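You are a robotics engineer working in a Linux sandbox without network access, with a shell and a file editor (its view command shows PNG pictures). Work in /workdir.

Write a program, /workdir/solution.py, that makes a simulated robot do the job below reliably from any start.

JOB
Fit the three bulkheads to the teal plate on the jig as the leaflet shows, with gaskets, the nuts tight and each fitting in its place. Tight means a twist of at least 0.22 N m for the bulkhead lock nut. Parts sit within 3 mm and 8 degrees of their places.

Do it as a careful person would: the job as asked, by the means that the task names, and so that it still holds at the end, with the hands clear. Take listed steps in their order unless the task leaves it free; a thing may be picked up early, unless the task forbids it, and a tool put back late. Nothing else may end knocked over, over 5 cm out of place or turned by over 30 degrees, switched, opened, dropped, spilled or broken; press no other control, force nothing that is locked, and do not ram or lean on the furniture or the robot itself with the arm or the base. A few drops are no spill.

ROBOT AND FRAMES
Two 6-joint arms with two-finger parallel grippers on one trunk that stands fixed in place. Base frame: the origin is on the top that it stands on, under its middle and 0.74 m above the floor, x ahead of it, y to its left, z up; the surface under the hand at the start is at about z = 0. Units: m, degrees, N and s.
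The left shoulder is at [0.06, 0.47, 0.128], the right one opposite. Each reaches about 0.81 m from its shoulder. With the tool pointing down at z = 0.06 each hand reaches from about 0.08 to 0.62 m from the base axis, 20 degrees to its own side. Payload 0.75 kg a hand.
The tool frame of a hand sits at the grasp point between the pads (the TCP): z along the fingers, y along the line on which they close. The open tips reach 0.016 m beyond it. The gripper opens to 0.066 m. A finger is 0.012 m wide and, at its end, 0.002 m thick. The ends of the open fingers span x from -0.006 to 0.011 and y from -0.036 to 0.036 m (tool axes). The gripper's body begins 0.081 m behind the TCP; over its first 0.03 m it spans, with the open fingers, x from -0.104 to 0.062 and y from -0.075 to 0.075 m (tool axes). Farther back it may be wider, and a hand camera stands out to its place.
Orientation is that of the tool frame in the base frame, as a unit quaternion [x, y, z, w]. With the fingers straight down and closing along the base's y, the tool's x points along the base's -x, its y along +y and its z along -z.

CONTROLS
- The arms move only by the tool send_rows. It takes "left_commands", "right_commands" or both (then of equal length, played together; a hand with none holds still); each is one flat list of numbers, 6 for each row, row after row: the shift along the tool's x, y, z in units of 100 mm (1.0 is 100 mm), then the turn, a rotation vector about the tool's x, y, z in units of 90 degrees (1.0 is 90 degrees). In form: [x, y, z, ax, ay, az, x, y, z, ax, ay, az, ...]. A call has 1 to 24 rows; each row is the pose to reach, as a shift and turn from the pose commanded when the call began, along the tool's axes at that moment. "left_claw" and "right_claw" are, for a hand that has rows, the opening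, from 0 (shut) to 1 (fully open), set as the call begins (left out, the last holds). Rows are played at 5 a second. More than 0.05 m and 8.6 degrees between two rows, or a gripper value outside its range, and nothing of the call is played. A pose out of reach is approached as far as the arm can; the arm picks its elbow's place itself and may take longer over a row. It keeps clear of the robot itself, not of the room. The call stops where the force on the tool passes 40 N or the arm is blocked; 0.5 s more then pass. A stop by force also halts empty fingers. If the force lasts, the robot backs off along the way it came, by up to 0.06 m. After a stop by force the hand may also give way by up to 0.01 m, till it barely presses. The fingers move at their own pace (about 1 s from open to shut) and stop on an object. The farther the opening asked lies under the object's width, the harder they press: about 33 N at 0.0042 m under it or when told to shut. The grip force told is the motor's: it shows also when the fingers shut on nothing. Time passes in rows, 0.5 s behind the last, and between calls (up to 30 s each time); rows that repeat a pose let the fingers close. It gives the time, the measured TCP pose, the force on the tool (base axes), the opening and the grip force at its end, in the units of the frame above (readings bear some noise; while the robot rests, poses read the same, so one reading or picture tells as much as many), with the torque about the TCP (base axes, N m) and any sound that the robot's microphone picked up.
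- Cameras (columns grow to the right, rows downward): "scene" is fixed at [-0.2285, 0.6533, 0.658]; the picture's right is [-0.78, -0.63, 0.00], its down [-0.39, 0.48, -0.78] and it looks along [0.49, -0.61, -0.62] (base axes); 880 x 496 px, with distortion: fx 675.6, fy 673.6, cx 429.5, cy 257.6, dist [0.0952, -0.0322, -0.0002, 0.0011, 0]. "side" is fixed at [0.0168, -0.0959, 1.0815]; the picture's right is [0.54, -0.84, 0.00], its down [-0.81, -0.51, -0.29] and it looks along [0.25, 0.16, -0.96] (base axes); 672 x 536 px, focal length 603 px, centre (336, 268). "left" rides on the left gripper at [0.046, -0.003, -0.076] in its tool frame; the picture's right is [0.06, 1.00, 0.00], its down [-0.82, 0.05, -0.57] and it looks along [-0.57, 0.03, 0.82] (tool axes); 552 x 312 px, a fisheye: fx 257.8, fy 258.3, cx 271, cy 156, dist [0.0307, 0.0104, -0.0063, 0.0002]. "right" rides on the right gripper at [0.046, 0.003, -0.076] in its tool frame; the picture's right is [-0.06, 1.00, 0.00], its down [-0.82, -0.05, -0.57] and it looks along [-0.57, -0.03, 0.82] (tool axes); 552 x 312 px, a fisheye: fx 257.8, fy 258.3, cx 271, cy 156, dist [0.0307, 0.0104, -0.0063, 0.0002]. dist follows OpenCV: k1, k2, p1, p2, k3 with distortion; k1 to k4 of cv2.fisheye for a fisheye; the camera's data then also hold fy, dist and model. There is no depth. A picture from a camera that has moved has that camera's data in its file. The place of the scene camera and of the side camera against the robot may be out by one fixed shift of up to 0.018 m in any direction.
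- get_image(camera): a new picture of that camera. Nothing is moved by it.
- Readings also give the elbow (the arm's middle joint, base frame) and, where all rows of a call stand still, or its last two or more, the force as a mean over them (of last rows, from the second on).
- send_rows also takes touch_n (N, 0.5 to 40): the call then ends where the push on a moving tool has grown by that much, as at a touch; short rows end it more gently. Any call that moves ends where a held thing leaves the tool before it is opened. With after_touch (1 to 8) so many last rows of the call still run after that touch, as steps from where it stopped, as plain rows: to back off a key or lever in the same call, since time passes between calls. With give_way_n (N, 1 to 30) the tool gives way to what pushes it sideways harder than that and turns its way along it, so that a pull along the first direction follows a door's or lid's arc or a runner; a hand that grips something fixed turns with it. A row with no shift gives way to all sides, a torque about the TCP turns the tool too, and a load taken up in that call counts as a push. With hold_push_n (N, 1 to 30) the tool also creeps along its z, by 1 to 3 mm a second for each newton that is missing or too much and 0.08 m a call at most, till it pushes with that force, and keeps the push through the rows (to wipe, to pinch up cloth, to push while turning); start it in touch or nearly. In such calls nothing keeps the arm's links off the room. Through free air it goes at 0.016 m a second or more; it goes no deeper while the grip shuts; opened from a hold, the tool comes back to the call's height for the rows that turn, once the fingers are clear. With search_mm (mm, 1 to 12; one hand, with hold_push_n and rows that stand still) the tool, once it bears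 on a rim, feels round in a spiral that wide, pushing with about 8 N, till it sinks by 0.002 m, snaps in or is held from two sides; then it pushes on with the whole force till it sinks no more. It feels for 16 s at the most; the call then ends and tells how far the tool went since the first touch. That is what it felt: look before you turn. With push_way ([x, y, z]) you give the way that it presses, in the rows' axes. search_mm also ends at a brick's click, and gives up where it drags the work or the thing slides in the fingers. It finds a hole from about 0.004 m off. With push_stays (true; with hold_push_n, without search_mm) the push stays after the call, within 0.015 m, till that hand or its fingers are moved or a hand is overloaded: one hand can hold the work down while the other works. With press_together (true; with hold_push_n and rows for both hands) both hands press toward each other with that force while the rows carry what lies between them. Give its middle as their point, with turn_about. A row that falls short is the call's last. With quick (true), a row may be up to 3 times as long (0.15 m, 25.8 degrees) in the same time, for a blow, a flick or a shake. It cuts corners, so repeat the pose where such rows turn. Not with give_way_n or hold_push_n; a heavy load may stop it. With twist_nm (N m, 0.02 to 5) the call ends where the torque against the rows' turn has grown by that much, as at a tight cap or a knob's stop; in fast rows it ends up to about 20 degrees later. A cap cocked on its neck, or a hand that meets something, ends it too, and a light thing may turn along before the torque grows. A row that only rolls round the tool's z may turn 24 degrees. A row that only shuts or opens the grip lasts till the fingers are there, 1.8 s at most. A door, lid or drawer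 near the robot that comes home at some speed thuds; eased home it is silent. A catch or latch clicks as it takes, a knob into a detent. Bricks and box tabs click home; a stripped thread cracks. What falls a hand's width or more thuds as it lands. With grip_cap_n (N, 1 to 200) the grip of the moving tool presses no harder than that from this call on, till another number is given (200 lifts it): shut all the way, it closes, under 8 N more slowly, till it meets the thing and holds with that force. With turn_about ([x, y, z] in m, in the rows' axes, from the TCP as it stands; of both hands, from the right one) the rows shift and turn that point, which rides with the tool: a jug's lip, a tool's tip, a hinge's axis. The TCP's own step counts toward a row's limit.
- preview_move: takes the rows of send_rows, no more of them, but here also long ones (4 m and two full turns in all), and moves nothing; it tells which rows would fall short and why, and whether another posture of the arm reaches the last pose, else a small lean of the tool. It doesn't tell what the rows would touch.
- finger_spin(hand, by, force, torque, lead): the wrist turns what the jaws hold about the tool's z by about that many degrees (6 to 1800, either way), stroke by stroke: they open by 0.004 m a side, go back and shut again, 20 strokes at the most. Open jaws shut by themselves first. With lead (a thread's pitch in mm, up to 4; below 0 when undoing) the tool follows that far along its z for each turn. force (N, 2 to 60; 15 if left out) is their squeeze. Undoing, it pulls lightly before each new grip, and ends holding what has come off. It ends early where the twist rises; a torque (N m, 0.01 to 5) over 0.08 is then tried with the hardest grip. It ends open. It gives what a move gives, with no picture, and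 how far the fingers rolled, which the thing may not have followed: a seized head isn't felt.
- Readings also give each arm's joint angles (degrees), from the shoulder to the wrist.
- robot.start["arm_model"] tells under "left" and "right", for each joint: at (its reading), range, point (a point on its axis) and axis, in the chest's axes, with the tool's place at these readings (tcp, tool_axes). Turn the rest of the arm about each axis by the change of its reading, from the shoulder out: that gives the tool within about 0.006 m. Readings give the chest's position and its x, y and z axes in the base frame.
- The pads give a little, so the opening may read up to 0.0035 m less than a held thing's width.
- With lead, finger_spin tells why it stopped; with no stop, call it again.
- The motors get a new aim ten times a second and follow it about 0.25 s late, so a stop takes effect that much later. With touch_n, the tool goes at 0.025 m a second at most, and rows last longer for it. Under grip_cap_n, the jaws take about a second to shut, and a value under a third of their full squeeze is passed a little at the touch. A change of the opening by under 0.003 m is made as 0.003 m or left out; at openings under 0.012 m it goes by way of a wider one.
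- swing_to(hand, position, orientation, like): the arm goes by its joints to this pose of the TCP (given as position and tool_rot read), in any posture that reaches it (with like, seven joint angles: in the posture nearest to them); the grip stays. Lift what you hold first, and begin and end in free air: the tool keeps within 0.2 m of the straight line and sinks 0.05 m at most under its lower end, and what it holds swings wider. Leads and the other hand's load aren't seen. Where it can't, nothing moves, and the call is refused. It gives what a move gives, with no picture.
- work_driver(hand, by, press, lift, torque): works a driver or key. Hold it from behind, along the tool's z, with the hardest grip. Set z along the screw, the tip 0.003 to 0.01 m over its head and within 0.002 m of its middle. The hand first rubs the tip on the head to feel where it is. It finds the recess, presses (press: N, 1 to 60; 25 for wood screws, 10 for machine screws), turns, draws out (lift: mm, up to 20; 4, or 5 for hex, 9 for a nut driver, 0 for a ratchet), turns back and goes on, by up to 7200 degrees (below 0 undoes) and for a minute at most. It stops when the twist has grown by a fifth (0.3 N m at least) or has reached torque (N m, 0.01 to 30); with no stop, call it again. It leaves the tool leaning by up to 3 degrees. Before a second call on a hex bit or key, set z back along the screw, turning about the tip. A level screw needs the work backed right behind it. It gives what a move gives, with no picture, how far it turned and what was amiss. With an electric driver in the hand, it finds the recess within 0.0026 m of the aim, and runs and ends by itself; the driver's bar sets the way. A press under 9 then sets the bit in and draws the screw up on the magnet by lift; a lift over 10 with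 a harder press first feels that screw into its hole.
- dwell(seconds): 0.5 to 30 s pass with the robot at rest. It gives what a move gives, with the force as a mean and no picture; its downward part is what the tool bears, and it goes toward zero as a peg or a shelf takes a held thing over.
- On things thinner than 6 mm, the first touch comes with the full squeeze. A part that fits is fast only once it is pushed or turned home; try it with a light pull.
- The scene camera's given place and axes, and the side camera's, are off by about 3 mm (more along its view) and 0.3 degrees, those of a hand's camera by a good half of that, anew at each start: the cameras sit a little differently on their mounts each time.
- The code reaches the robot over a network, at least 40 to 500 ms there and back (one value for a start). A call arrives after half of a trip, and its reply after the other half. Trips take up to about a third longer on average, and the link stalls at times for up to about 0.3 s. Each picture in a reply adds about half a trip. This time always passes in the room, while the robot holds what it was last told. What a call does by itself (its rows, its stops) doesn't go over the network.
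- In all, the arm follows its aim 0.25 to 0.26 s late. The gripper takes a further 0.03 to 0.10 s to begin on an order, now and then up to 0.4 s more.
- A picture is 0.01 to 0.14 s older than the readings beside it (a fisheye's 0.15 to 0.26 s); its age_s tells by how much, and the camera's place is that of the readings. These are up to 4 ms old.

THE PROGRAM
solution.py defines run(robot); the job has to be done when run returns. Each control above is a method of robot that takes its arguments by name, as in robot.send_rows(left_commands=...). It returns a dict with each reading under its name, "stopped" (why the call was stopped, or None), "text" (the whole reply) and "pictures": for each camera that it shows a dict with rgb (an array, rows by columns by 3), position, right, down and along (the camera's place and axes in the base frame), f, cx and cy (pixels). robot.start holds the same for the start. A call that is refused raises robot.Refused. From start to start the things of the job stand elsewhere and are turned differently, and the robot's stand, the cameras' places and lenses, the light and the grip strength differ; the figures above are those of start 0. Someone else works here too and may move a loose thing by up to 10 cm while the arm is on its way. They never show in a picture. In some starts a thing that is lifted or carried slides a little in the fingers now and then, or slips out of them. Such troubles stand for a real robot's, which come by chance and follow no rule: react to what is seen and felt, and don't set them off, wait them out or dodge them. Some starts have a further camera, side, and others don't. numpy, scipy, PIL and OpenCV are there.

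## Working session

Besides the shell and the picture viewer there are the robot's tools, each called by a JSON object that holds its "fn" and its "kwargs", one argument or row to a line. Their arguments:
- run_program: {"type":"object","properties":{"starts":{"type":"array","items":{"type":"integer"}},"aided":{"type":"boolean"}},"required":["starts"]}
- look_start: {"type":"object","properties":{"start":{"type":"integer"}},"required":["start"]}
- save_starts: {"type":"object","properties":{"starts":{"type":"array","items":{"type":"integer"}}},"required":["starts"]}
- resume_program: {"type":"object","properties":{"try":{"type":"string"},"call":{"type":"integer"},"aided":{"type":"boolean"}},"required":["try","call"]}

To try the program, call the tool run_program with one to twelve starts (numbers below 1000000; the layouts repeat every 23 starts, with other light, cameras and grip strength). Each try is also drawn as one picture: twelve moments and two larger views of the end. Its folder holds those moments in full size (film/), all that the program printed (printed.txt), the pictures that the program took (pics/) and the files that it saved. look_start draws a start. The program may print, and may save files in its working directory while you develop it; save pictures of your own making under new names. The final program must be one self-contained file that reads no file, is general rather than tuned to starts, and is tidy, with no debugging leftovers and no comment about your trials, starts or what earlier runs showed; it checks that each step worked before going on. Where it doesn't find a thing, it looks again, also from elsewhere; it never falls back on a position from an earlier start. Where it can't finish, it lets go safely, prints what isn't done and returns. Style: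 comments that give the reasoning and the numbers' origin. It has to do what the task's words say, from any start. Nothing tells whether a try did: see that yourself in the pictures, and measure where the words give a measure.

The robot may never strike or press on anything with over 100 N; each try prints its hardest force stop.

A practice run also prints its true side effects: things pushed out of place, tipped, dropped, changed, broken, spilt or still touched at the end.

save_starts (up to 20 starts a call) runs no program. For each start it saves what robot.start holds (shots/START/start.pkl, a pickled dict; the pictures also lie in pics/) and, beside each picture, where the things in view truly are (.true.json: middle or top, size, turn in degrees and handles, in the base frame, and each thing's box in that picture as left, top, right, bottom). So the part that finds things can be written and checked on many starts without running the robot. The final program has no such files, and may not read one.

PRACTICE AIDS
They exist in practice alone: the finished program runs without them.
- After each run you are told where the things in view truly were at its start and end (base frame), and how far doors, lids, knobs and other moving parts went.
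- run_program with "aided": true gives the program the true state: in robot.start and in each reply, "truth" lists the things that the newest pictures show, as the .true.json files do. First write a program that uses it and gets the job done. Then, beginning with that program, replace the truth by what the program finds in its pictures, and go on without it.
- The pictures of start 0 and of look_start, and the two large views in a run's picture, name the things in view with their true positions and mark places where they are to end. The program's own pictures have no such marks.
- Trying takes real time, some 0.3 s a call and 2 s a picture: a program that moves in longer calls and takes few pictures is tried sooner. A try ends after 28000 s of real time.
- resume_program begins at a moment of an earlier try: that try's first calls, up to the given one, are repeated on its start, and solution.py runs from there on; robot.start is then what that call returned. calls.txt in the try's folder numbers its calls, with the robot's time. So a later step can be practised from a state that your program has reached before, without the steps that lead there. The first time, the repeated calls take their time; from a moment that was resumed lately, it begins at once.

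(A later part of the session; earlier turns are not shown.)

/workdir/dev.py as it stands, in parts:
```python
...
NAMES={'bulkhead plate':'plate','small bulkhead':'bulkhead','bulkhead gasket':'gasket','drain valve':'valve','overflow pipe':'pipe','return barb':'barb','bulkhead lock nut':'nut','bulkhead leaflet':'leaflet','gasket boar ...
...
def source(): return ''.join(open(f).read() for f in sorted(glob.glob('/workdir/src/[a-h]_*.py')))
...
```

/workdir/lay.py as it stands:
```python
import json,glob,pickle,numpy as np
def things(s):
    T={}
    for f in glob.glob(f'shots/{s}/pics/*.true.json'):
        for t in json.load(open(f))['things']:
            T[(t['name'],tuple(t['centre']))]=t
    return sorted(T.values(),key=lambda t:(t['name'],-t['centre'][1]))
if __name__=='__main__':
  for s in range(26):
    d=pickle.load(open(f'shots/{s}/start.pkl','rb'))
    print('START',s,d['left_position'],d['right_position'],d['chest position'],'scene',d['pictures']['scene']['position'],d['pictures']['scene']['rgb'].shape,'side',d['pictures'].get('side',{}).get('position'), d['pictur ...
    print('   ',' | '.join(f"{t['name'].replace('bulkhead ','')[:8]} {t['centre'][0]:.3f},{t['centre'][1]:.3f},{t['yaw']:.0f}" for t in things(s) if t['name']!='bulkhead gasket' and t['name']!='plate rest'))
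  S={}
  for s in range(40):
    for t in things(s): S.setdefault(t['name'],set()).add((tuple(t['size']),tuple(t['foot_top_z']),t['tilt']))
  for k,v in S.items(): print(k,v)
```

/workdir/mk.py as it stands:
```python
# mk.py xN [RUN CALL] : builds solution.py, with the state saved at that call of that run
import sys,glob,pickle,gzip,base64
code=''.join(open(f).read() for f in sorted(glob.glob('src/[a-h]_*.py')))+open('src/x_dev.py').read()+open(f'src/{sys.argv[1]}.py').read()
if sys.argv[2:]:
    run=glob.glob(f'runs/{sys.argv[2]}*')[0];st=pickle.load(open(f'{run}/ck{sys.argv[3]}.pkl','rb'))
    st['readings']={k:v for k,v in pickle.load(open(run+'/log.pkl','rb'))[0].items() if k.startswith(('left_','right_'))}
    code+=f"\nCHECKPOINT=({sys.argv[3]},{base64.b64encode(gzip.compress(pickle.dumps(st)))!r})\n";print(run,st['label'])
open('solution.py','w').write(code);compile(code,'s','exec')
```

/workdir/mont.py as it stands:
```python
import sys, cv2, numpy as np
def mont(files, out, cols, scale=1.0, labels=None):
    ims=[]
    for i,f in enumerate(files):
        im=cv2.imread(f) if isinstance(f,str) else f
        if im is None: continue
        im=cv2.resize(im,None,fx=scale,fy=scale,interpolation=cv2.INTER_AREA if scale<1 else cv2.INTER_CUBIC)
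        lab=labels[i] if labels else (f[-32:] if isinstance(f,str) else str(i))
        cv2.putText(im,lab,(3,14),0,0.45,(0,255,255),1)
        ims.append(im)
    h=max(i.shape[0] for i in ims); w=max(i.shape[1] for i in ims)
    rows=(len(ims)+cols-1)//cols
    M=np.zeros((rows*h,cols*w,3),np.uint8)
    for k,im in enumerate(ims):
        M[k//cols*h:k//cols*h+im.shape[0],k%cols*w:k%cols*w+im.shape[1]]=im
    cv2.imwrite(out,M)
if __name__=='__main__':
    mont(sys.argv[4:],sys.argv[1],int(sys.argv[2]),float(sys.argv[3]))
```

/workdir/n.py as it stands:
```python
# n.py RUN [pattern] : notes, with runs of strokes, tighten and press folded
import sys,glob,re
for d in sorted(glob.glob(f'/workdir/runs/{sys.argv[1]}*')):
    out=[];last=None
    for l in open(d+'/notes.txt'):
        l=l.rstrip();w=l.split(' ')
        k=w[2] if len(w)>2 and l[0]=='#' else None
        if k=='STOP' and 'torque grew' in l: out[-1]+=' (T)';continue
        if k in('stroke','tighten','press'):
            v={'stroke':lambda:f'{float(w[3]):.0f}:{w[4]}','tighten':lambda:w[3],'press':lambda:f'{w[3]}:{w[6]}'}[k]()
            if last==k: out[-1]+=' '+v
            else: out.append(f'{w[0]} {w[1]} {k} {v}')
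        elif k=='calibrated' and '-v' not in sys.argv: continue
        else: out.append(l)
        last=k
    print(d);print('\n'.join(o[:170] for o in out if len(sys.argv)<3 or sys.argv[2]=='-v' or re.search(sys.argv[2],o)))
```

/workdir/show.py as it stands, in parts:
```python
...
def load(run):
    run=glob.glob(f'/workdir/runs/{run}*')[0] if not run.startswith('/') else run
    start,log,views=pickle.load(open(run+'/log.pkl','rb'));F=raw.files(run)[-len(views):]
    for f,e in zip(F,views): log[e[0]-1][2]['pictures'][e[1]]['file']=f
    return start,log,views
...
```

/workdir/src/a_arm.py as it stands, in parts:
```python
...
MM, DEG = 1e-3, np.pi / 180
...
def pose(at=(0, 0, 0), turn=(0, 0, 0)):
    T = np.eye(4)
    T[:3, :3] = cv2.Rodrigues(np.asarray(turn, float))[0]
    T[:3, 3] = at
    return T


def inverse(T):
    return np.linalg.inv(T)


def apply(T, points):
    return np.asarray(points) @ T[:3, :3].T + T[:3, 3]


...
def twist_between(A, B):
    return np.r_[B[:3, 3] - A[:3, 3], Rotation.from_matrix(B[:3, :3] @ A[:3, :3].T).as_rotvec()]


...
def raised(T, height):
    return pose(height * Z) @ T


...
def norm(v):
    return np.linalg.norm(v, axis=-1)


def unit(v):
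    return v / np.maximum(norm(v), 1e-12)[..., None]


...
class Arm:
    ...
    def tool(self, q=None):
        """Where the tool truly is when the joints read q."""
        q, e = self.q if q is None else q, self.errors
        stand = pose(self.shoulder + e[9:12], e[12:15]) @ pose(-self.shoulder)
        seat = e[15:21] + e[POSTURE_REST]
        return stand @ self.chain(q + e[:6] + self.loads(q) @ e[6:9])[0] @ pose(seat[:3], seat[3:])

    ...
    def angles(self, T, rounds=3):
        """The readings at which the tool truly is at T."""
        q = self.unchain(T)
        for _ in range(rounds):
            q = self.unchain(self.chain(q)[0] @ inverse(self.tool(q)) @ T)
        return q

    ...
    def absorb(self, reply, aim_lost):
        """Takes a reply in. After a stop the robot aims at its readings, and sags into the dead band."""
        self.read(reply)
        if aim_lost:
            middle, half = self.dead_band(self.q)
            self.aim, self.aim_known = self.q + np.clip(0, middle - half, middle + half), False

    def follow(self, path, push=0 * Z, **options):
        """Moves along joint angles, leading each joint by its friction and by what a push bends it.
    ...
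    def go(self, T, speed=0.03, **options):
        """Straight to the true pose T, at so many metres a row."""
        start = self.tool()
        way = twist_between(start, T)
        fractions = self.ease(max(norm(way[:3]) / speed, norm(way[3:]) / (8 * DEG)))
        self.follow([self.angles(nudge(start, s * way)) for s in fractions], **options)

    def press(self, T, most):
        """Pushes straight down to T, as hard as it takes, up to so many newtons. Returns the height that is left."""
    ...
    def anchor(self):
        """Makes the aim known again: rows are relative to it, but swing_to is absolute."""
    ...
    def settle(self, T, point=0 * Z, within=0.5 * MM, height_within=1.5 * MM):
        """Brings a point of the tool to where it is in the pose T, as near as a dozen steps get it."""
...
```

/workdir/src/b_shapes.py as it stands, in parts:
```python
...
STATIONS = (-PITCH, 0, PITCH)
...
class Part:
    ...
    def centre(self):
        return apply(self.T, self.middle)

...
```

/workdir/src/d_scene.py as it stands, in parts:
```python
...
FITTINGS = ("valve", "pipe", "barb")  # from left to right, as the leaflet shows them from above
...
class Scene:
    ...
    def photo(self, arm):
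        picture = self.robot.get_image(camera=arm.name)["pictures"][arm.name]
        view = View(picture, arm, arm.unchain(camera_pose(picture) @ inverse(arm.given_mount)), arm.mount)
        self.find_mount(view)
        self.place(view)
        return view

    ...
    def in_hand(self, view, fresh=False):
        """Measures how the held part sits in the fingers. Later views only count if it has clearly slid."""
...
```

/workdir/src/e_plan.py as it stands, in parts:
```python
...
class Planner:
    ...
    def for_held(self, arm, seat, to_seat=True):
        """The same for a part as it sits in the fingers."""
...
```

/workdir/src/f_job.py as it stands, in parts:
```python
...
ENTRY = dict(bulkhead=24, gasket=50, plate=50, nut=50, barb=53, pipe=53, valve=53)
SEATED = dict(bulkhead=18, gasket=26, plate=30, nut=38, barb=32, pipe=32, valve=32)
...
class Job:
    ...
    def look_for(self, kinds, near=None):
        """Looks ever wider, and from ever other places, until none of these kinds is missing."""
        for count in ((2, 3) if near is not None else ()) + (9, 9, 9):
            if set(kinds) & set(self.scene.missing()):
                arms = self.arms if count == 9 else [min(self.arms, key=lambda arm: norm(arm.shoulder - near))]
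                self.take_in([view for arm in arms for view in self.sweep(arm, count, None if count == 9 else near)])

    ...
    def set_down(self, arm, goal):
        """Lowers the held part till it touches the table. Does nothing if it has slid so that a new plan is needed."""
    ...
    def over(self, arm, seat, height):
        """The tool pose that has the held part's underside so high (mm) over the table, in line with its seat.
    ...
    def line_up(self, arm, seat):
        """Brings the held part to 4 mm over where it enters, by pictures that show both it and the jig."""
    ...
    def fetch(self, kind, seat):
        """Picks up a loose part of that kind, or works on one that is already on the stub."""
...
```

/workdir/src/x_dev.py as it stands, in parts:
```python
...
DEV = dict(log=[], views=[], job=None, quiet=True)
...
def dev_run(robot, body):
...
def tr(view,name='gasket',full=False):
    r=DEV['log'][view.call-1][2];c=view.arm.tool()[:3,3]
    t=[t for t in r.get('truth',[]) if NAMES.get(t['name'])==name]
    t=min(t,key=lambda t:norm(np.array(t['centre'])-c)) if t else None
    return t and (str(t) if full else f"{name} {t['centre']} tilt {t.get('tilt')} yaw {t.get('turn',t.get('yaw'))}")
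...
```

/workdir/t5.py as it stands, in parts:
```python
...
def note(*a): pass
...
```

```bash
cd /workdir && ls runs/028_start3/ck*; grep -h '==' runs/028_start3/notes.txt | tr '\n' ' '; cat > src/x15.py <<'E'
RAD=dict(bulkhead=25,plate=15,nut=14,barb=10,pipe=10,valve=10,gasket=15)
def tip_in(job,arm,seat,off,tilt=10,shift=2.5,draw=2.5):
    kind=arm.held.kind;G=pose(off)@job.over(arm,seat,ENTRY[kind])@arm.hold;H=inverse(arm.hold);tool=G@H
    if kind=='bulkhead': ways=[apply(pose(turn=(30+60*k)*DEG*Z),X)@G[:3,:3].T for k in range(6)];d=max(ways,key=lambda d:d@tool[:3,0])
    elif kind=='plate': d=G[:3,1]
    else: d=unit(tool[:3,1]*[1,1,0])
    sg=1 if kind in('bulkhead',)+FITTINGS else -1;r=RAD[kind]*MM;pivot=G[:3,3]+r*d
    def at(t,s,depth): return pose(pivot+sg*s*MM*d-depth*MM*Z,t*DEG*np.cross(Z,d))@pose(-pivot)@G@H
    dip=r*np.sin(tilt*DEG)/MM
    arm.go(at(tilt,-shift,-4),.005);arm.settle(at(tilt,-shift,-4),apply(inverse(tool),pivot),.7*MM)
    path=[at(tilt,-shift,z) for z in np.linspace(-3,dip,4)]+[at(tilt,s,dip+1) for s in np.linspace(-shift,draw,6)]
    arm.follow([arm.angles(T) for T in path])
    note('nested',twist_between(G,arm.tool()@arm.hold)/np.repeat([MM,DEG],3),arm.reply[arm.name+'_contact_force'])
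    path=[at(tilt*(1-u),draw*(1-.6*u),dip+1+u) for u in np.linspace(.2,1,5)]
    arm.follow([arm.angles(T) for T in path])
    note('level',twist_between(G,arm.tool()@arm.hold)/np.repeat([MM,DEG],3),arm.reply[arm.name+'_contact_force'])
    return arm.press(job.over(arm,seat,SEATED[kind]),5)
def spiral(job,arm,seat,off):
    kind=arm.held.kind;T=pose(off)@job.over(arm,seat,SEATED[kind]);arm.settle(pose(off)@job.over(arm,seat,ENTRY[kind]+4),arm.hold[:3,3])
    left=arm.press(T,0);note('touch',left*1e3)
    if left>(ENTRY[kind]-SEATED[kind]-(3.5 if kind not in FITTINGS else 8))*MM:
        for R in(2,3.5):
            B=raised(T,left-2.5*MM);arm.follow([arm.angles(pose(R*MM*np.array([np.cos(a),np.sin(a),0]))@B) for a in np.linspace(0,2.25*np.pi,14)])
            now=(arm.tool()-T)[2,3];note('round',now*1e3,arm.reply[arm.name+'_contact_force'])
            if now<left-1.8*MM: break
    return arm.press(job.over(arm,seat,SEATED[kind]),5)
def builtin(job,arm,seat,off):
    kind=arm.held.kind;T=pose(off)@job.over(arm,seat,SEATED[kind]);arm.settle(pose(off)@job.over(arm,seat,ENTRY[kind]+4),arm.hold[:3,3])
    left=arm.press(T,0);note('touch',left*1e3)
    r=job.robot.send_rows(**{arm.name+'_commands':[0]*12},hold_push_n=6,search_mm=4,push_way=list(-arm.tool()[2,:3]));arm.absorb(r,True)
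    note('text',' | '.join(l for l in r['text'].split('\n') if not l.startswith(('left_','right_','chest','t:')) and 'joints allow' not in l)[:230],str(r['stopped']))
    return (arm.tool()-T)[2,3]
def body(job):
    kind,k=DEV['label'];seat=pose([STATIONS[k]*MM,0,SEATED[kind]*MM],-90*DEG*Z*(kind=='valve'))
    while True:
        arm=next((a for a in job.arms if a.held),None)
        if not arm:
            try: job.fetch(kind,seat)
            except Lost as e: job.look_for([kind],e.part.centre())
            continue
        plan=job.planner.for_held(arm,job.scene.jig.T@seat)
        if plan.seats: break
        job.set_down(arm,plan.goal)
    seat=inverse(job.scene.jig.T)@plan.goal
    for m in METHODS:
        for o in OFFSETS:
            job.line_up(arm,seat);t=arm.tool();off=(t[:3,0]*o[0]+t[:3,1]*o[1])*MM*[1,1,0];was=arm.hold
            try: left=m(job,arm,seat,off)
            except Stopped: left=.099
            job.scene.in_hand(job.scene.photo(arm));tw=twist_between(was,arm.hold)
            note('RESULT',m.__name__,str(o),left*1e3,tw/np.repeat([MM,DEG],3),tr(DEV['views'][-1],kind))
            arm.go(job.over(arm,seat,ENTRY[kind]+25),.01)
            if not arm.aim_known: arm.anchor()
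METHODS=[tip_in,spiral,builtin];OFFSETS=[(1.8,0),(-1.8,0),(0,1.8),(0,-1.8)]
def run(robot): dev_run(robot,body)
E
python mk.py x15 028_start3 43
```

```text
runs/028_start3/ck1033.pkl
runs/028_start3/ck1262.pkl
runs/028_start3/ck1320.pkl
runs/028_start3/ck1383.pkl
runs/028_start3/ck358.pkl
runs/028_start3/ck399.pkl
runs/028_start3/ck44.pkl
runs/028_start3/ck440.pkl
runs/028_start3/ck500.pkl
runs/028_start3/ck569.pkl
runs/028_start3/ck605.pkl
runs/028_start3/ck766.pkl
runs/028_start3/ck876.pkl
runs/028_start3/ck952.pkl
#44 p17 == bulkhead 0 #358 p77 == bulkhead 1 #399 p84 == bulkhead 2 #440 p92 == gasket 0 #500 p99 == gasket 1 #569 p109 == gasket 2 #605 p115 == plate 1 #766 p146 == nut 0 #876 p156 == nut 1 #952 p162 == nut 2 #1033 p170 == barb 2 #1262 p228 == pipe 1 #1320 p236 == valve 0 Traceback (most recent call last):
  File "/workdir/mk.py", line 5, in <module>
    run=glob.glob(f'runs/{sys.argv[2]}*')[0];st=pickle.load(open(f'{run}/ck{sys.argv[3]}.pkl','rb'))
                                                            ~~~~^^^^^^^^^^^^^^^^^^^^^^^^^^^^^^^^^^^
FileNotFoundError: [Errno 2] No such file or directory: 'runs/028_start3/ck43.pkl'
```

```bash
cd /workdir && python mk.py x15 028_start3 44
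```

```text
runs/028_start3 ('bulkhead', 0)
```

{"fn": "resume_program", "kwargs": {
  "try": "028_start3",
  "call": 44,
  "aided": true
}}

```text
start 3: the program ran to its end; ended at 563 s after 348 calls; force stops 0; side effects: bh body is still touched; picture: runs/029_start3/film.png
truly, at the start (base frame, m): bulkhead plate middle [0.282, 0.247, 0.024], turned -61.0 degrees; small bulkhead middle [0.15, 0.357, 0.016], turned 1.0 degrees; bulkhead gasket middle [0.315, 0.07, 0.019], turned -90.0 degrees; small bulkhead middle [0.08, 0.087, 0.016], turned 40.0 degrees; bulkhead gasket middle [0.315, 0.0, 0.019], turned -90.0 degrees; small bulkhead middle [-0.012, 0.245, 0.016], turned -103.0 degrees; bulkhead gasket middle [0.315, -0.07, 0.019], turned -90.0 degrees; drain valve middle [0.071, -0.336, 0.044], turned 8.0 degrees; overflow pipe middle [0.111, -0.174, 0.048], turned -176.0 degrees; return barb middle [0.295, -0.235, 0.045], turned 101.0 degrees; bulkhead lock nut middle [0.194, -0.318, 0.008], turned 34.0 degrees; bulkhead lock nut middle [0.39, -0.066, 0.008], turned 172.0 degrees; bulkhead lock nut middle [0.45, -0.25, 0.008], turned 95.0 degrees; bulkhead leaflet middle [0.537, 0.094, 0.133], turned -91.0 degrees; gasket board middle [0.315, 0.0, 0.009], turned -90.0 degrees; plate rest middle [0.282, 0.247, 0.01], turned -61.0 degrees
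truly, at the end (base frame, m): bulkhead plate middle [0.282, 0.247, 0.024], turned -61.0 degrees; small bulkhead middle [0.208, 0.084, 0.065], turned -31.0 degrees; bulkhead gasket middle [0.315, 0.07, 0.019], turned -90.0 degrees; small bulkhead middle [0.08, 0.087, 0.016], turned 40.0 degrees; bulkhead gasket middle [0.315, 0.0, 0.019], turned -90.0 degrees; small bulkhead middle [-0.012, 0.245, 0.016], turned -103.0 degrees; bulkhead gasket middle [0.315, -0.07, 0.019], turned -90.0 degrees; drain valve middle [0.071, -0.336, 0.044], turned 8.0 degrees; overflow pipe middle [0.111, -0.174, 0.048], turned -176.0 degrees; return barb middle [0.295, -0.235, 0.045], turned 101.0 degrees; bulkhead lock nut middle [0.194, -0.318, 0.008], turned 34.0 degrees; bulkhead lock nut middle [0.39, -0.066, 0.008], turned 172.0 degrees; bulkhead lock nut middle [0.45, -0.25, 0.008], turned 95.0 degrees; gasket board middle [0.315, 0.0, 0.009], turned -90.0 degrees; plate rest middle [0.282, 0.247, 0.01], turned -61.0 degrees; bulkhead leaflet middle [0.537, 0.094, 0.133], turned -91.0 degrees
```

```bash
cd /workdir; python n.py 029 | grep -v -E 'line up|SLID' | cut -c1-210 | sed 's/^#[0-9]* p[0-9]* //'
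```

```text
/workdir/runs/029_start3
#44 p-1 take bulkhead left True 2.00 [0.152 0.357 -0.000] h-43/l0 [0.210 0.085 0.018] h-75/l0
closely ('bulkhead', np.float64(0.95)) [-1.3 0.5 0.0]
closely ('bulkhead', np.float64(0.85)) [-0.209 0.418 0.036]
gripped bulkhead 27.30 33.30 [-0.8 0.3 -0.8]
hold 0.61 0.70 [-0.2 -0.1 0.1 0.1 0.0 -0.3]
nested [0.3 -0.1 -0.6 -9.2 -5.4 -0.1] [4.0 -10.5 -2.3]
level [0.0 0.3 -5.9 -0.2 -0.0 0.1] [-0.3 2.7 -3.4]
RESULT tip_in (1.8, 0) 0.15 [1.1 0.1 -6.6 -0.4 -9.8 0.3] bulkhead [0.208, 0.086, 0.034] tilt 0 yaw -30.0
nested [-0.6 1.3 2.0 -9.1 -5.3 0.0] [-1.8 6.0 -1.9]
level [-0.4 2.3 -0.2 0.1 -0.1 -0.1] [-1.4 5.2 5.7]
press 0:5.7 5:5.8
RESULT tip_in (-1.8, 0) 5.85 [0.6 -0.2 -1.2 0.0 1.0 -0.4] bulkhead [0.208, 0.085, 0.034] tilt 0 yaw -31.0
nested [-1.3 0.2 -1.0 -9.1 -5.3 0.1] [-0.7 -0.7 -2.7]
level [-0.8 0.3 -6.0 -0.2 -0.1 -0.1] [-1.3 1.5 -1.9]
RESULT tip_in (0, 1.8) 0.07 [2.9 -0.8 -6.1 0.2 -1.8 -0.1] bulkhead [0.208, 0.085, 0.034] tilt 0 yaw -30.0
nested [0.6 -0.5 2.2 -9.4 -5.5 0.1] [0.1 1.6 -0.8]
level [1.6 1.0 -5.6 -0.0 -0.6 -0.1] [-0.3 5.8 -2.8]
RESULT tip_in (0, -1.8) 0.43 [3.6 0.3 -4.1 -0.1 9.7 -0.1] bulkhead [0.207, 0.085, 0.035] tilt 1 yaw -30.0
press 0:6.1 0:3.2 0:3.2
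touch 3.16
round 3.16 [-2.4 1.8 -0.7]
round 2.96 [0.0 -2.5 0.6]
press 0:3.4 5:3.4
RESULT spiral (1.8, 0) 3.35 [1.6 -0.1 -3.7 0.0 0.3 -0.1] bulkhead [0.208, 0.084, 0.034] tilt 0 yaw -30.0
press 0:5.3 0:5.3
touch 5.33
round 2.51 [-0.6 2.0 -2.0]
press 0:0.1
RESULT spiral (-1.8, 0) 0.11 [4.2 -0.2 -4.9 0.3 7.4 -0.1] bulkhead [0.208, 0.085, 0.034] tilt 0 yaw -30.0
press 0:13.6
touch 13.61
round 14.31 [0.2 1.3 -0.2]
round 14.52 [-4.3 9.8 -2.3]
press 0:13.8 5:13.9
RESULT spiral (0, 1.8) 13.91 [-1.9 -0.9 -3.1 0.1 1.3 0.1] bulkhead [0.212, 0.082, 0.04] tilt 1 yaw -30.0
press 0:9.9
touch 9.86
round 7.76 [0.8 0.8 -1.3]
press 0:6.6 5:5.7
RESULT spiral (0, -1.8) 5.65 [4.0 0.6 -0.8 -0.1 1.1 -0.2] bulkhead [0.208, 0.086, 0.036] tilt 6 yaw -31.0
press 0:5.9 0:0.8
touch 0.78
text the left tool went since the first touch: [0.0009, -0.0001, -0.0004] None
RESULT builtin (1.8, 0) -0.60 [4.5 -0.7 -6.2 0.2 1.0 0.1] bulkhead [0.209, 0.085, 0.034] tilt 0 yaw -30.0
press 0:2.7 0:0.4
touch 0.36
text the left tool went since the first touch: [-0.0011, 0.0008, 0.0005] None
RESULT builtin (-1.8, 0) 0.80 [4.2 0.2 -4.2 0.2 12.6 0.5] bulkhead [0.207, 0.085, 0.034] tilt 1 yaw -30.0
press 0:7.5 0:7.5
touch 7.46
STOP send_rows stopped in row 2 (left hand): it sank and bears again, or is held from two sides; the commanded pose is now the measured one
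text the left tool went since the first touch: [-0.0005, 0.001, -0.0045] | stopped in row 2 (left hand): it sank and bears again, or is held from two sides; the 
RESULT builtin (0, 1.8) 2.95 [0.4 0.1 -4.5 0.3 2.6 -0.4] bulkhead [0.208, 0.084, 0.034] tilt 0 yaw -30.0
press 0:4.6 0:3.3
touch 3.29
STOP send_rows stopped in row 2 (left hand): it sank and bears again, or is held from two sides; the commanded pose is now the measured one
text the left tool went since the first touch: [0.0008, -0.0017, -0.003] | stopped in row 2 (left hand): it sank and bears again, or is held from two sides; the 
RESULT builtin (0, -1.8) 0.17 [5.5 -0.1 -5.1 -0.0 0.2 0.0] bulkhead [0.208, 0.084, 0.034] tilt 0 yaw -30.0
```

```bash
cd /workdir && cat > t25.py <<'E'
from dev import *
exec(source())
import collections
R=collections.defaultdict(list)
for d in sorted(glob.glob(f'/workdir/runs/{sys.argv[1]}*'),key=lambda d:int(d.split('start')[1])):
    start,log,views=pickle.load(open(d+'/log.pkl','rb'));step='';n=0
    for l in open(d+'/notes.txt'):
        w=l.split()
        if len(w)<3 or l[0]!='#': continue
        if w[2]=='==': step=w[3];n=0
        if w[2]=='take' and not step: step=w[3]
        if w[2]=='gripped': n=0
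        if w[2] in('hold','line'): last=int(w[1][1:])
        if w[2] in('hold','inserted'):
            call,name,q,gap,snap=views[last][:5];T=[t for t in log[call-1][2]['truth'] if NAMES.get(t['name'])==step]
            k,P,_=snap[1][-1];jig=snap[1][0][1]
            if k!=step or not T: continue
            c=Part(k,P).centre();t=min(T,key=lambda t:norm(t['centre']-c));e=(c-t['centre'])*1e3
            if w[2]=='inserted':
                n+=1
                if len(sys.argv)>2 and step==sys.argv[2] and n<4: print(d.split('start')[1],last,n,'left',w[3],'z err',e[2].round(1),'true tilt',t['tilt'],'yaw',t['yaw'],t['centre'])
            R[step,w[2] if n<2 else 'later'].append(e[2])
for k in sorted(R): print(k,len(R[k]),np.median(R[k]).round(1),np.std(R[k]).round(1),np.abs(R[k]).max().round(1))
E
python t25.py 028 bulkhead
```

```text
0 22 1 left 4.41 z err 1.2 true tilt 1 yaw -149.0 [0.207, 0.134, 0.043]
0 24 2 left 3.66 z err -1.0 true tilt 2 yaw -150.0 [0.207, 0.134, 0.046]
0 26 3 left 3.43 z err -0.8 true tilt 2 yaw -150.0 [0.207, 0.134, 0.045]
0 34 1 left 1.29 z err 1.0 true tilt 4 yaw -90.0 [0.207, 0.049, 0.044]
0 40 1 left 4.92 z err 1.0 true tilt 1 yaw -89.0 [0.208, -0.036, 0.043]
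0 42 2 left 4.46 z err 0.4 true tilt 2 yaw -90.0 [0.208, -0.036, 0.045]
0 44 3 left 6.13 z err 0.8 true tilt 3 yaw -150.0 [0.205, -0.036, 0.044]
2 22 1 left 0.03 z err -0.1 true tilt 1 yaw -30.0 [0.207, 0.085, 0.044]
2 30 1 left 0.57 z err 0.2 true tilt 2 yaw 150.0 [0.207, 0.0, 0.043]
2 37 1 left 0.59 z err -0.6 true tilt 3 yaw -90.0 [0.208, -0.085, 0.046]
3 22 1 left 5.82 z err 1.0 true tilt 1 yaw -30.0 [0.207, 0.083, 0.042]
3 25 2 left 4.14 z err 0.5 true tilt 2 yaw -30.0 [0.208, 0.084, 0.043]
3 29 3 left 5.21 z err 0.8 true tilt 3 yaw -29.0 [0.207, 0.083, 0.044]
3 39 1 left 4.88 z err 0.2 true tilt 2 yaw -90.0 [0.208, 0.084, 0.045]
3 41 2 left 5.89 z err -0.0 true tilt 2 yaw -90.0 [0.207, 0.084, 0.044]
3 43 3 left 3.60 z err 4.7 true tilt 9 yaw -90.0 [0.208, 0.083, 0.04]
3 55 1 left 6.02 z err -0.1 true tilt 2 yaw 90.0 [0.208, 0.084, 0.045]
3 57 2 left 6.78 z err 0.5 true tilt 4 yaw 90.0 [0.208, 0.084, 0.043]
3 59 3 left 5.52 z err 0.3 true tilt 15 yaw 88.0 [0.209, 0.081, 0.044]
3 68 1 left 6.18 z err -0.3 true tilt 1 yaw 90.0 [0.208, 0.084, 0.045]
3 71 2 left 5.86 z err -0.2 true tilt 1 yaw 90.0 [0.208, 0.084, 0.045]
3 73 3 left 5.79 z err 0.4 true tilt 0 yaw 90.0 [0.207, 0.083, 0.044]
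3 83 1 left 1.74 z err -0.3 true tilt 1 yaw 150.0 [0.207, 0.0, 0.045]
3 89 1 left 3.47 z err -0.5 true tilt 1 yaw 91.0 [0.208, -0.084, 0.045]
3 91 2 left 1.97 z err 0.8 true tilt 4 yaw 91.0 [0.209, -0.085, 0.044]
4 23 1 left 0.30 z err 0.4 true tilt 1 yaw -150.0 [0.208, -0.016, 0.043]
4 29 1 left -0.26 z err -0.4 true tilt 1 yaw 151.0 [0.209, -0.1, 0.046]
4 35 1 left 0.79 z err 0.3 true tilt 1 yaw -90.0 [0.208, -0.185, 0.045]
5 22 1 left 3.87 z err 0.4 true tilt 1 yaw 30.0 [0.209, 0.133, 0.044]
5 25 2 left 0.34 z err 0.1 true tilt 1 yaw 30.0 [0.209, 0.134, 0.045]
5 31 1 left -0.00 z err -0.4 true tilt 1 yaw -90.0 [0.209, 0.049, 0.044]
5 37 1 left 0.51 z err -0.3 true tilt 1 yaw -30.0 [0.208, -0.037, 0.043]
6 23 1 left 6.49 z err 3.1 true tilt 9 yaw 151.0 [0.207, -0.016, 0.041]
6 25 2 left 4.25 z err 2.4 true tilt 13 yaw -89.0 [0.209, -0.014, 0.04]
6 28 3 left 0.72 z err 1.2 true tilt 8 yaw -150.0 [0.208, -0.017, 0.042]
6 37 1 left 0.59 z err -2.7 true tilt 12 yaw -89.0 [0.199, -0.064, 0.045]
6 47 1 left 6.77 z err 0.9 true tilt 9 yaw 150.0 [0.208, -0.098, 0.045]
6 50 2 left 1.12 z err 7.2 true tilt 5 yaw 151.0 [0.209, -0.101, 0.038]
6 182 1 left -0.01 z err 0.6 true tilt 2 yaw -90.0 [0.208, -0.185, 0.044]
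7 40 1 left 2.08 z err 1.0 true tilt 5 yaw -90.0 [0.208, -0.067, 0.043]
7 50 1 left 10.08 z err 3.4 true tilt 10 yaw -29.0 [0.209, -0.146, 0.043]
7 55 2 left 6.44 z err 7.7 true tilt 10 yaw -29.0 [0.208, -0.148, 0.038]
7 57 3 left 11.20 z err 6.2 true tilt 21 yaw -144.0 [0.212, -0.151, 0.041]
7 67 1 left 4.84 z err 0.7 true tilt 1 yaw -90.0 [0.208, -0.149, 0.045]
7 70 2 left 4.68 z err 0.2 true tilt 1 yaw -90.0 [0.208, -0.149, 0.044]
7 73 3 left -1.05 z err -1.0 true tilt 1 yaw -90.0 [0.208, -0.151, 0.046]
7 79 1 left 3.34 z err 0.0 true tilt 1 yaw 30.0 [0.208, -0.236, 0.044]
7 81 2 left 2.04 z err 0.6 true tilt 6 yaw 29.0 [0.208, -0.234, 0.043]
9 22 1 left -0.17 z err 0.4 true tilt 1 yaw -150.0 [0.207, 0.134, 0.043]
9 28 1 left 0.11 z err 0.6 true tilt 1 yaw -149.0 [0.208, 0.049, 0.044]
9 34 1 left -0.04 z err 0.1 true tilt 1 yaw 150.0 [0.207, -0.036, 0.044]
10 22 1 left -0.22 z err 0.3 true tilt 1 yaw -91.0 [0.207, 0.034, 0.045]
10 28 1 left -0.65 z err 0.1 true tilt 3 yaw 150.0 [0.207, -0.05, 0.044]
10 34 1 left -0.42 z err -0.9 true tilt 3 yaw 90.0 [0.207, -0.133, 0.045]
11 22 1 left -0.03 z err 0.7 true tilt 1 yaw -91.0 [0.209, 0.135, 0.043]
11 29 1 left 0.64 z err 1.1 true tilt 4 yaw -150.0 [0.209, 0.049, 0.043]
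11 35 1 left 5.45 z err -0.1 true tilt 1 yaw 151.0 [0.209, -0.036, 0.045]
11 37 2 left 2.70 z err 0.2 true tilt 1 yaw 151.0 [0.209, -0.036, 0.044]
11 41 3 left 0.97 z err 1.5 true tilt 4 yaw 150.0 [0.209, -0.037, 0.041]
13 40 1 left 1.88 z err 0.7 true tilt 5 yaw -90.0 [0.208, 0.134, 0.043]
13 46 1 left -0.72 z err -0.7 true tilt 0 yaw -30.0 [0.208, 0.05, 0.044]
13 53 1 left 0.34 z err 0.5 true tilt 1 yaw -90.0 [0.208, -0.035, 0.043]
('barb', 'hold') 13 -1.6 3.1 7.2
('barb', 'inserted') 12 -2.2 2.1 5.3
('barb', 'later') 9 -3.0 0.9 4.0
('bulkhead', 'hold') 37 -0.1 0.4 1.1
('bulkhead', 'inserted') 38 0.3 1.0 3.4
('bulkhead', 'later') 31 0.5 2.2 7.7
('gasket', 'hold') 49 0.2 0.4 1.4
('nut', 'hold') 38 0.3 0.4 1.3
('nut', 'inserted') 31 0.3 0.5 1.3
('nut', 'later') 3 0.4 0.3 0.7
('pipe', 'hold') 16 0.3 0.6 2.0
('pipe', 'inserted') 10 0.8 1.3 4.7
('plate', 'hold') 11 -0.2 0.4 0.8
('plate', 'inserted') 11 -0.1 0.3 0.6
('plate', 'later') 5 0.0 0.4 0.6
('valve', 'hold') 36 0.8 1.3 4.2
('valve', 'inserted') 25 1.0 1.8 9.3
('valve', 'later') 5 -1.3 1.1 1.6
```

```bash
cd /workdir && cat > t26.py <<'E'
from dev import *
exec(source())
import collections
R=collections.defaultdict(list)
for d in sorted(glob.glob(f'/workdir/runs/{sys.argv[1]}*'),key=lambda d:int(d.split('start')[1])):
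    start,log,views=pickle.load(open(d+'/log.pkl','rb'));step='';n=0
    B=np.array([t['centre'] for _,_,r in log if isinstance(r,dict) for t in r.get('truth',[]) if t['name']=='small bulkhead' and t['centre'][2]==.034 and t['tilt']==0])
    for l in open(d+'/notes.txt'):
        w=l.split()
        if len(w)<3 or l[0]!='#': continue
        if w[2]=='==': step=w[3];st=int(w[4]);n=0
        if w[2]=='gripped': n=0
        if w[2]=='line': last=int(w[1][1:])
        if w[2]=='inserted' or w[2]=='pushed' and not n:
            n+=1
            if n>1 or not len(B): continue
            call,name,q,gap,snap=views[last][:5];T=[t for t in log[call-1][2]['truth'] if NAMES.get(t['name'])==step]
            k,P,_=snap[1][-1];jig=snap[1][0][1]
            if k!=step or not T: continue
            c=Part(k,P).centre();t=min(T,key=lambda t:norm(t['centre']-c))
            if t['tilt']>4: continue
            seat=apply(jig,STATIONS[st]*MM*X);b=B[norm((B-seat)[:,:2])<.02]
            if not len(b): continue
            e=((t['centre']-b.mean(0))-(c-seat))*[1,1,0]*1e3;tool=snap[0]@inverse(views[last][5])
            R[step].append(np.r_[(e@tool[:3,:3])[:2],t['tilt']])
for k in sorted(R): print(k,len(R[k]),'true - believed in tool x,y; tilt',np.mean(R[k],0),np.std(R[k],0))
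E
python t26.py 028
```

```text
barb 7 true - believed in tool x,y; tilt [ 0.   -0.32  0.57] [0.67 0.36 0.49]
bulkhead 32 true - believed in tool x,y; tilt [-0.41 -0.23  1.47] [0.61 0.43 0.93]
gasket 31 true - believed in tool x,y; tilt [-0.21 -0.02  0.87] [0.42 0.44 0.49]
nut 30 true - believed in tool x,y; tilt [-0.56 -0.25  1.07] [0.58 0.49 0.63]
pipe 10 true - believed in tool x,y; tilt [-0.31 -0.05  0.7 ] [0.24 0.43 0.64]
plate 11 true - believed in tool x,y; tilt [ 0.27 -0.09  0.45] [0.46 0.35 0.5 ]
valve 24 true - believed in tool x,y; tilt [-5.37  2.79  0.62] [6.1  5.2  0.63]
```

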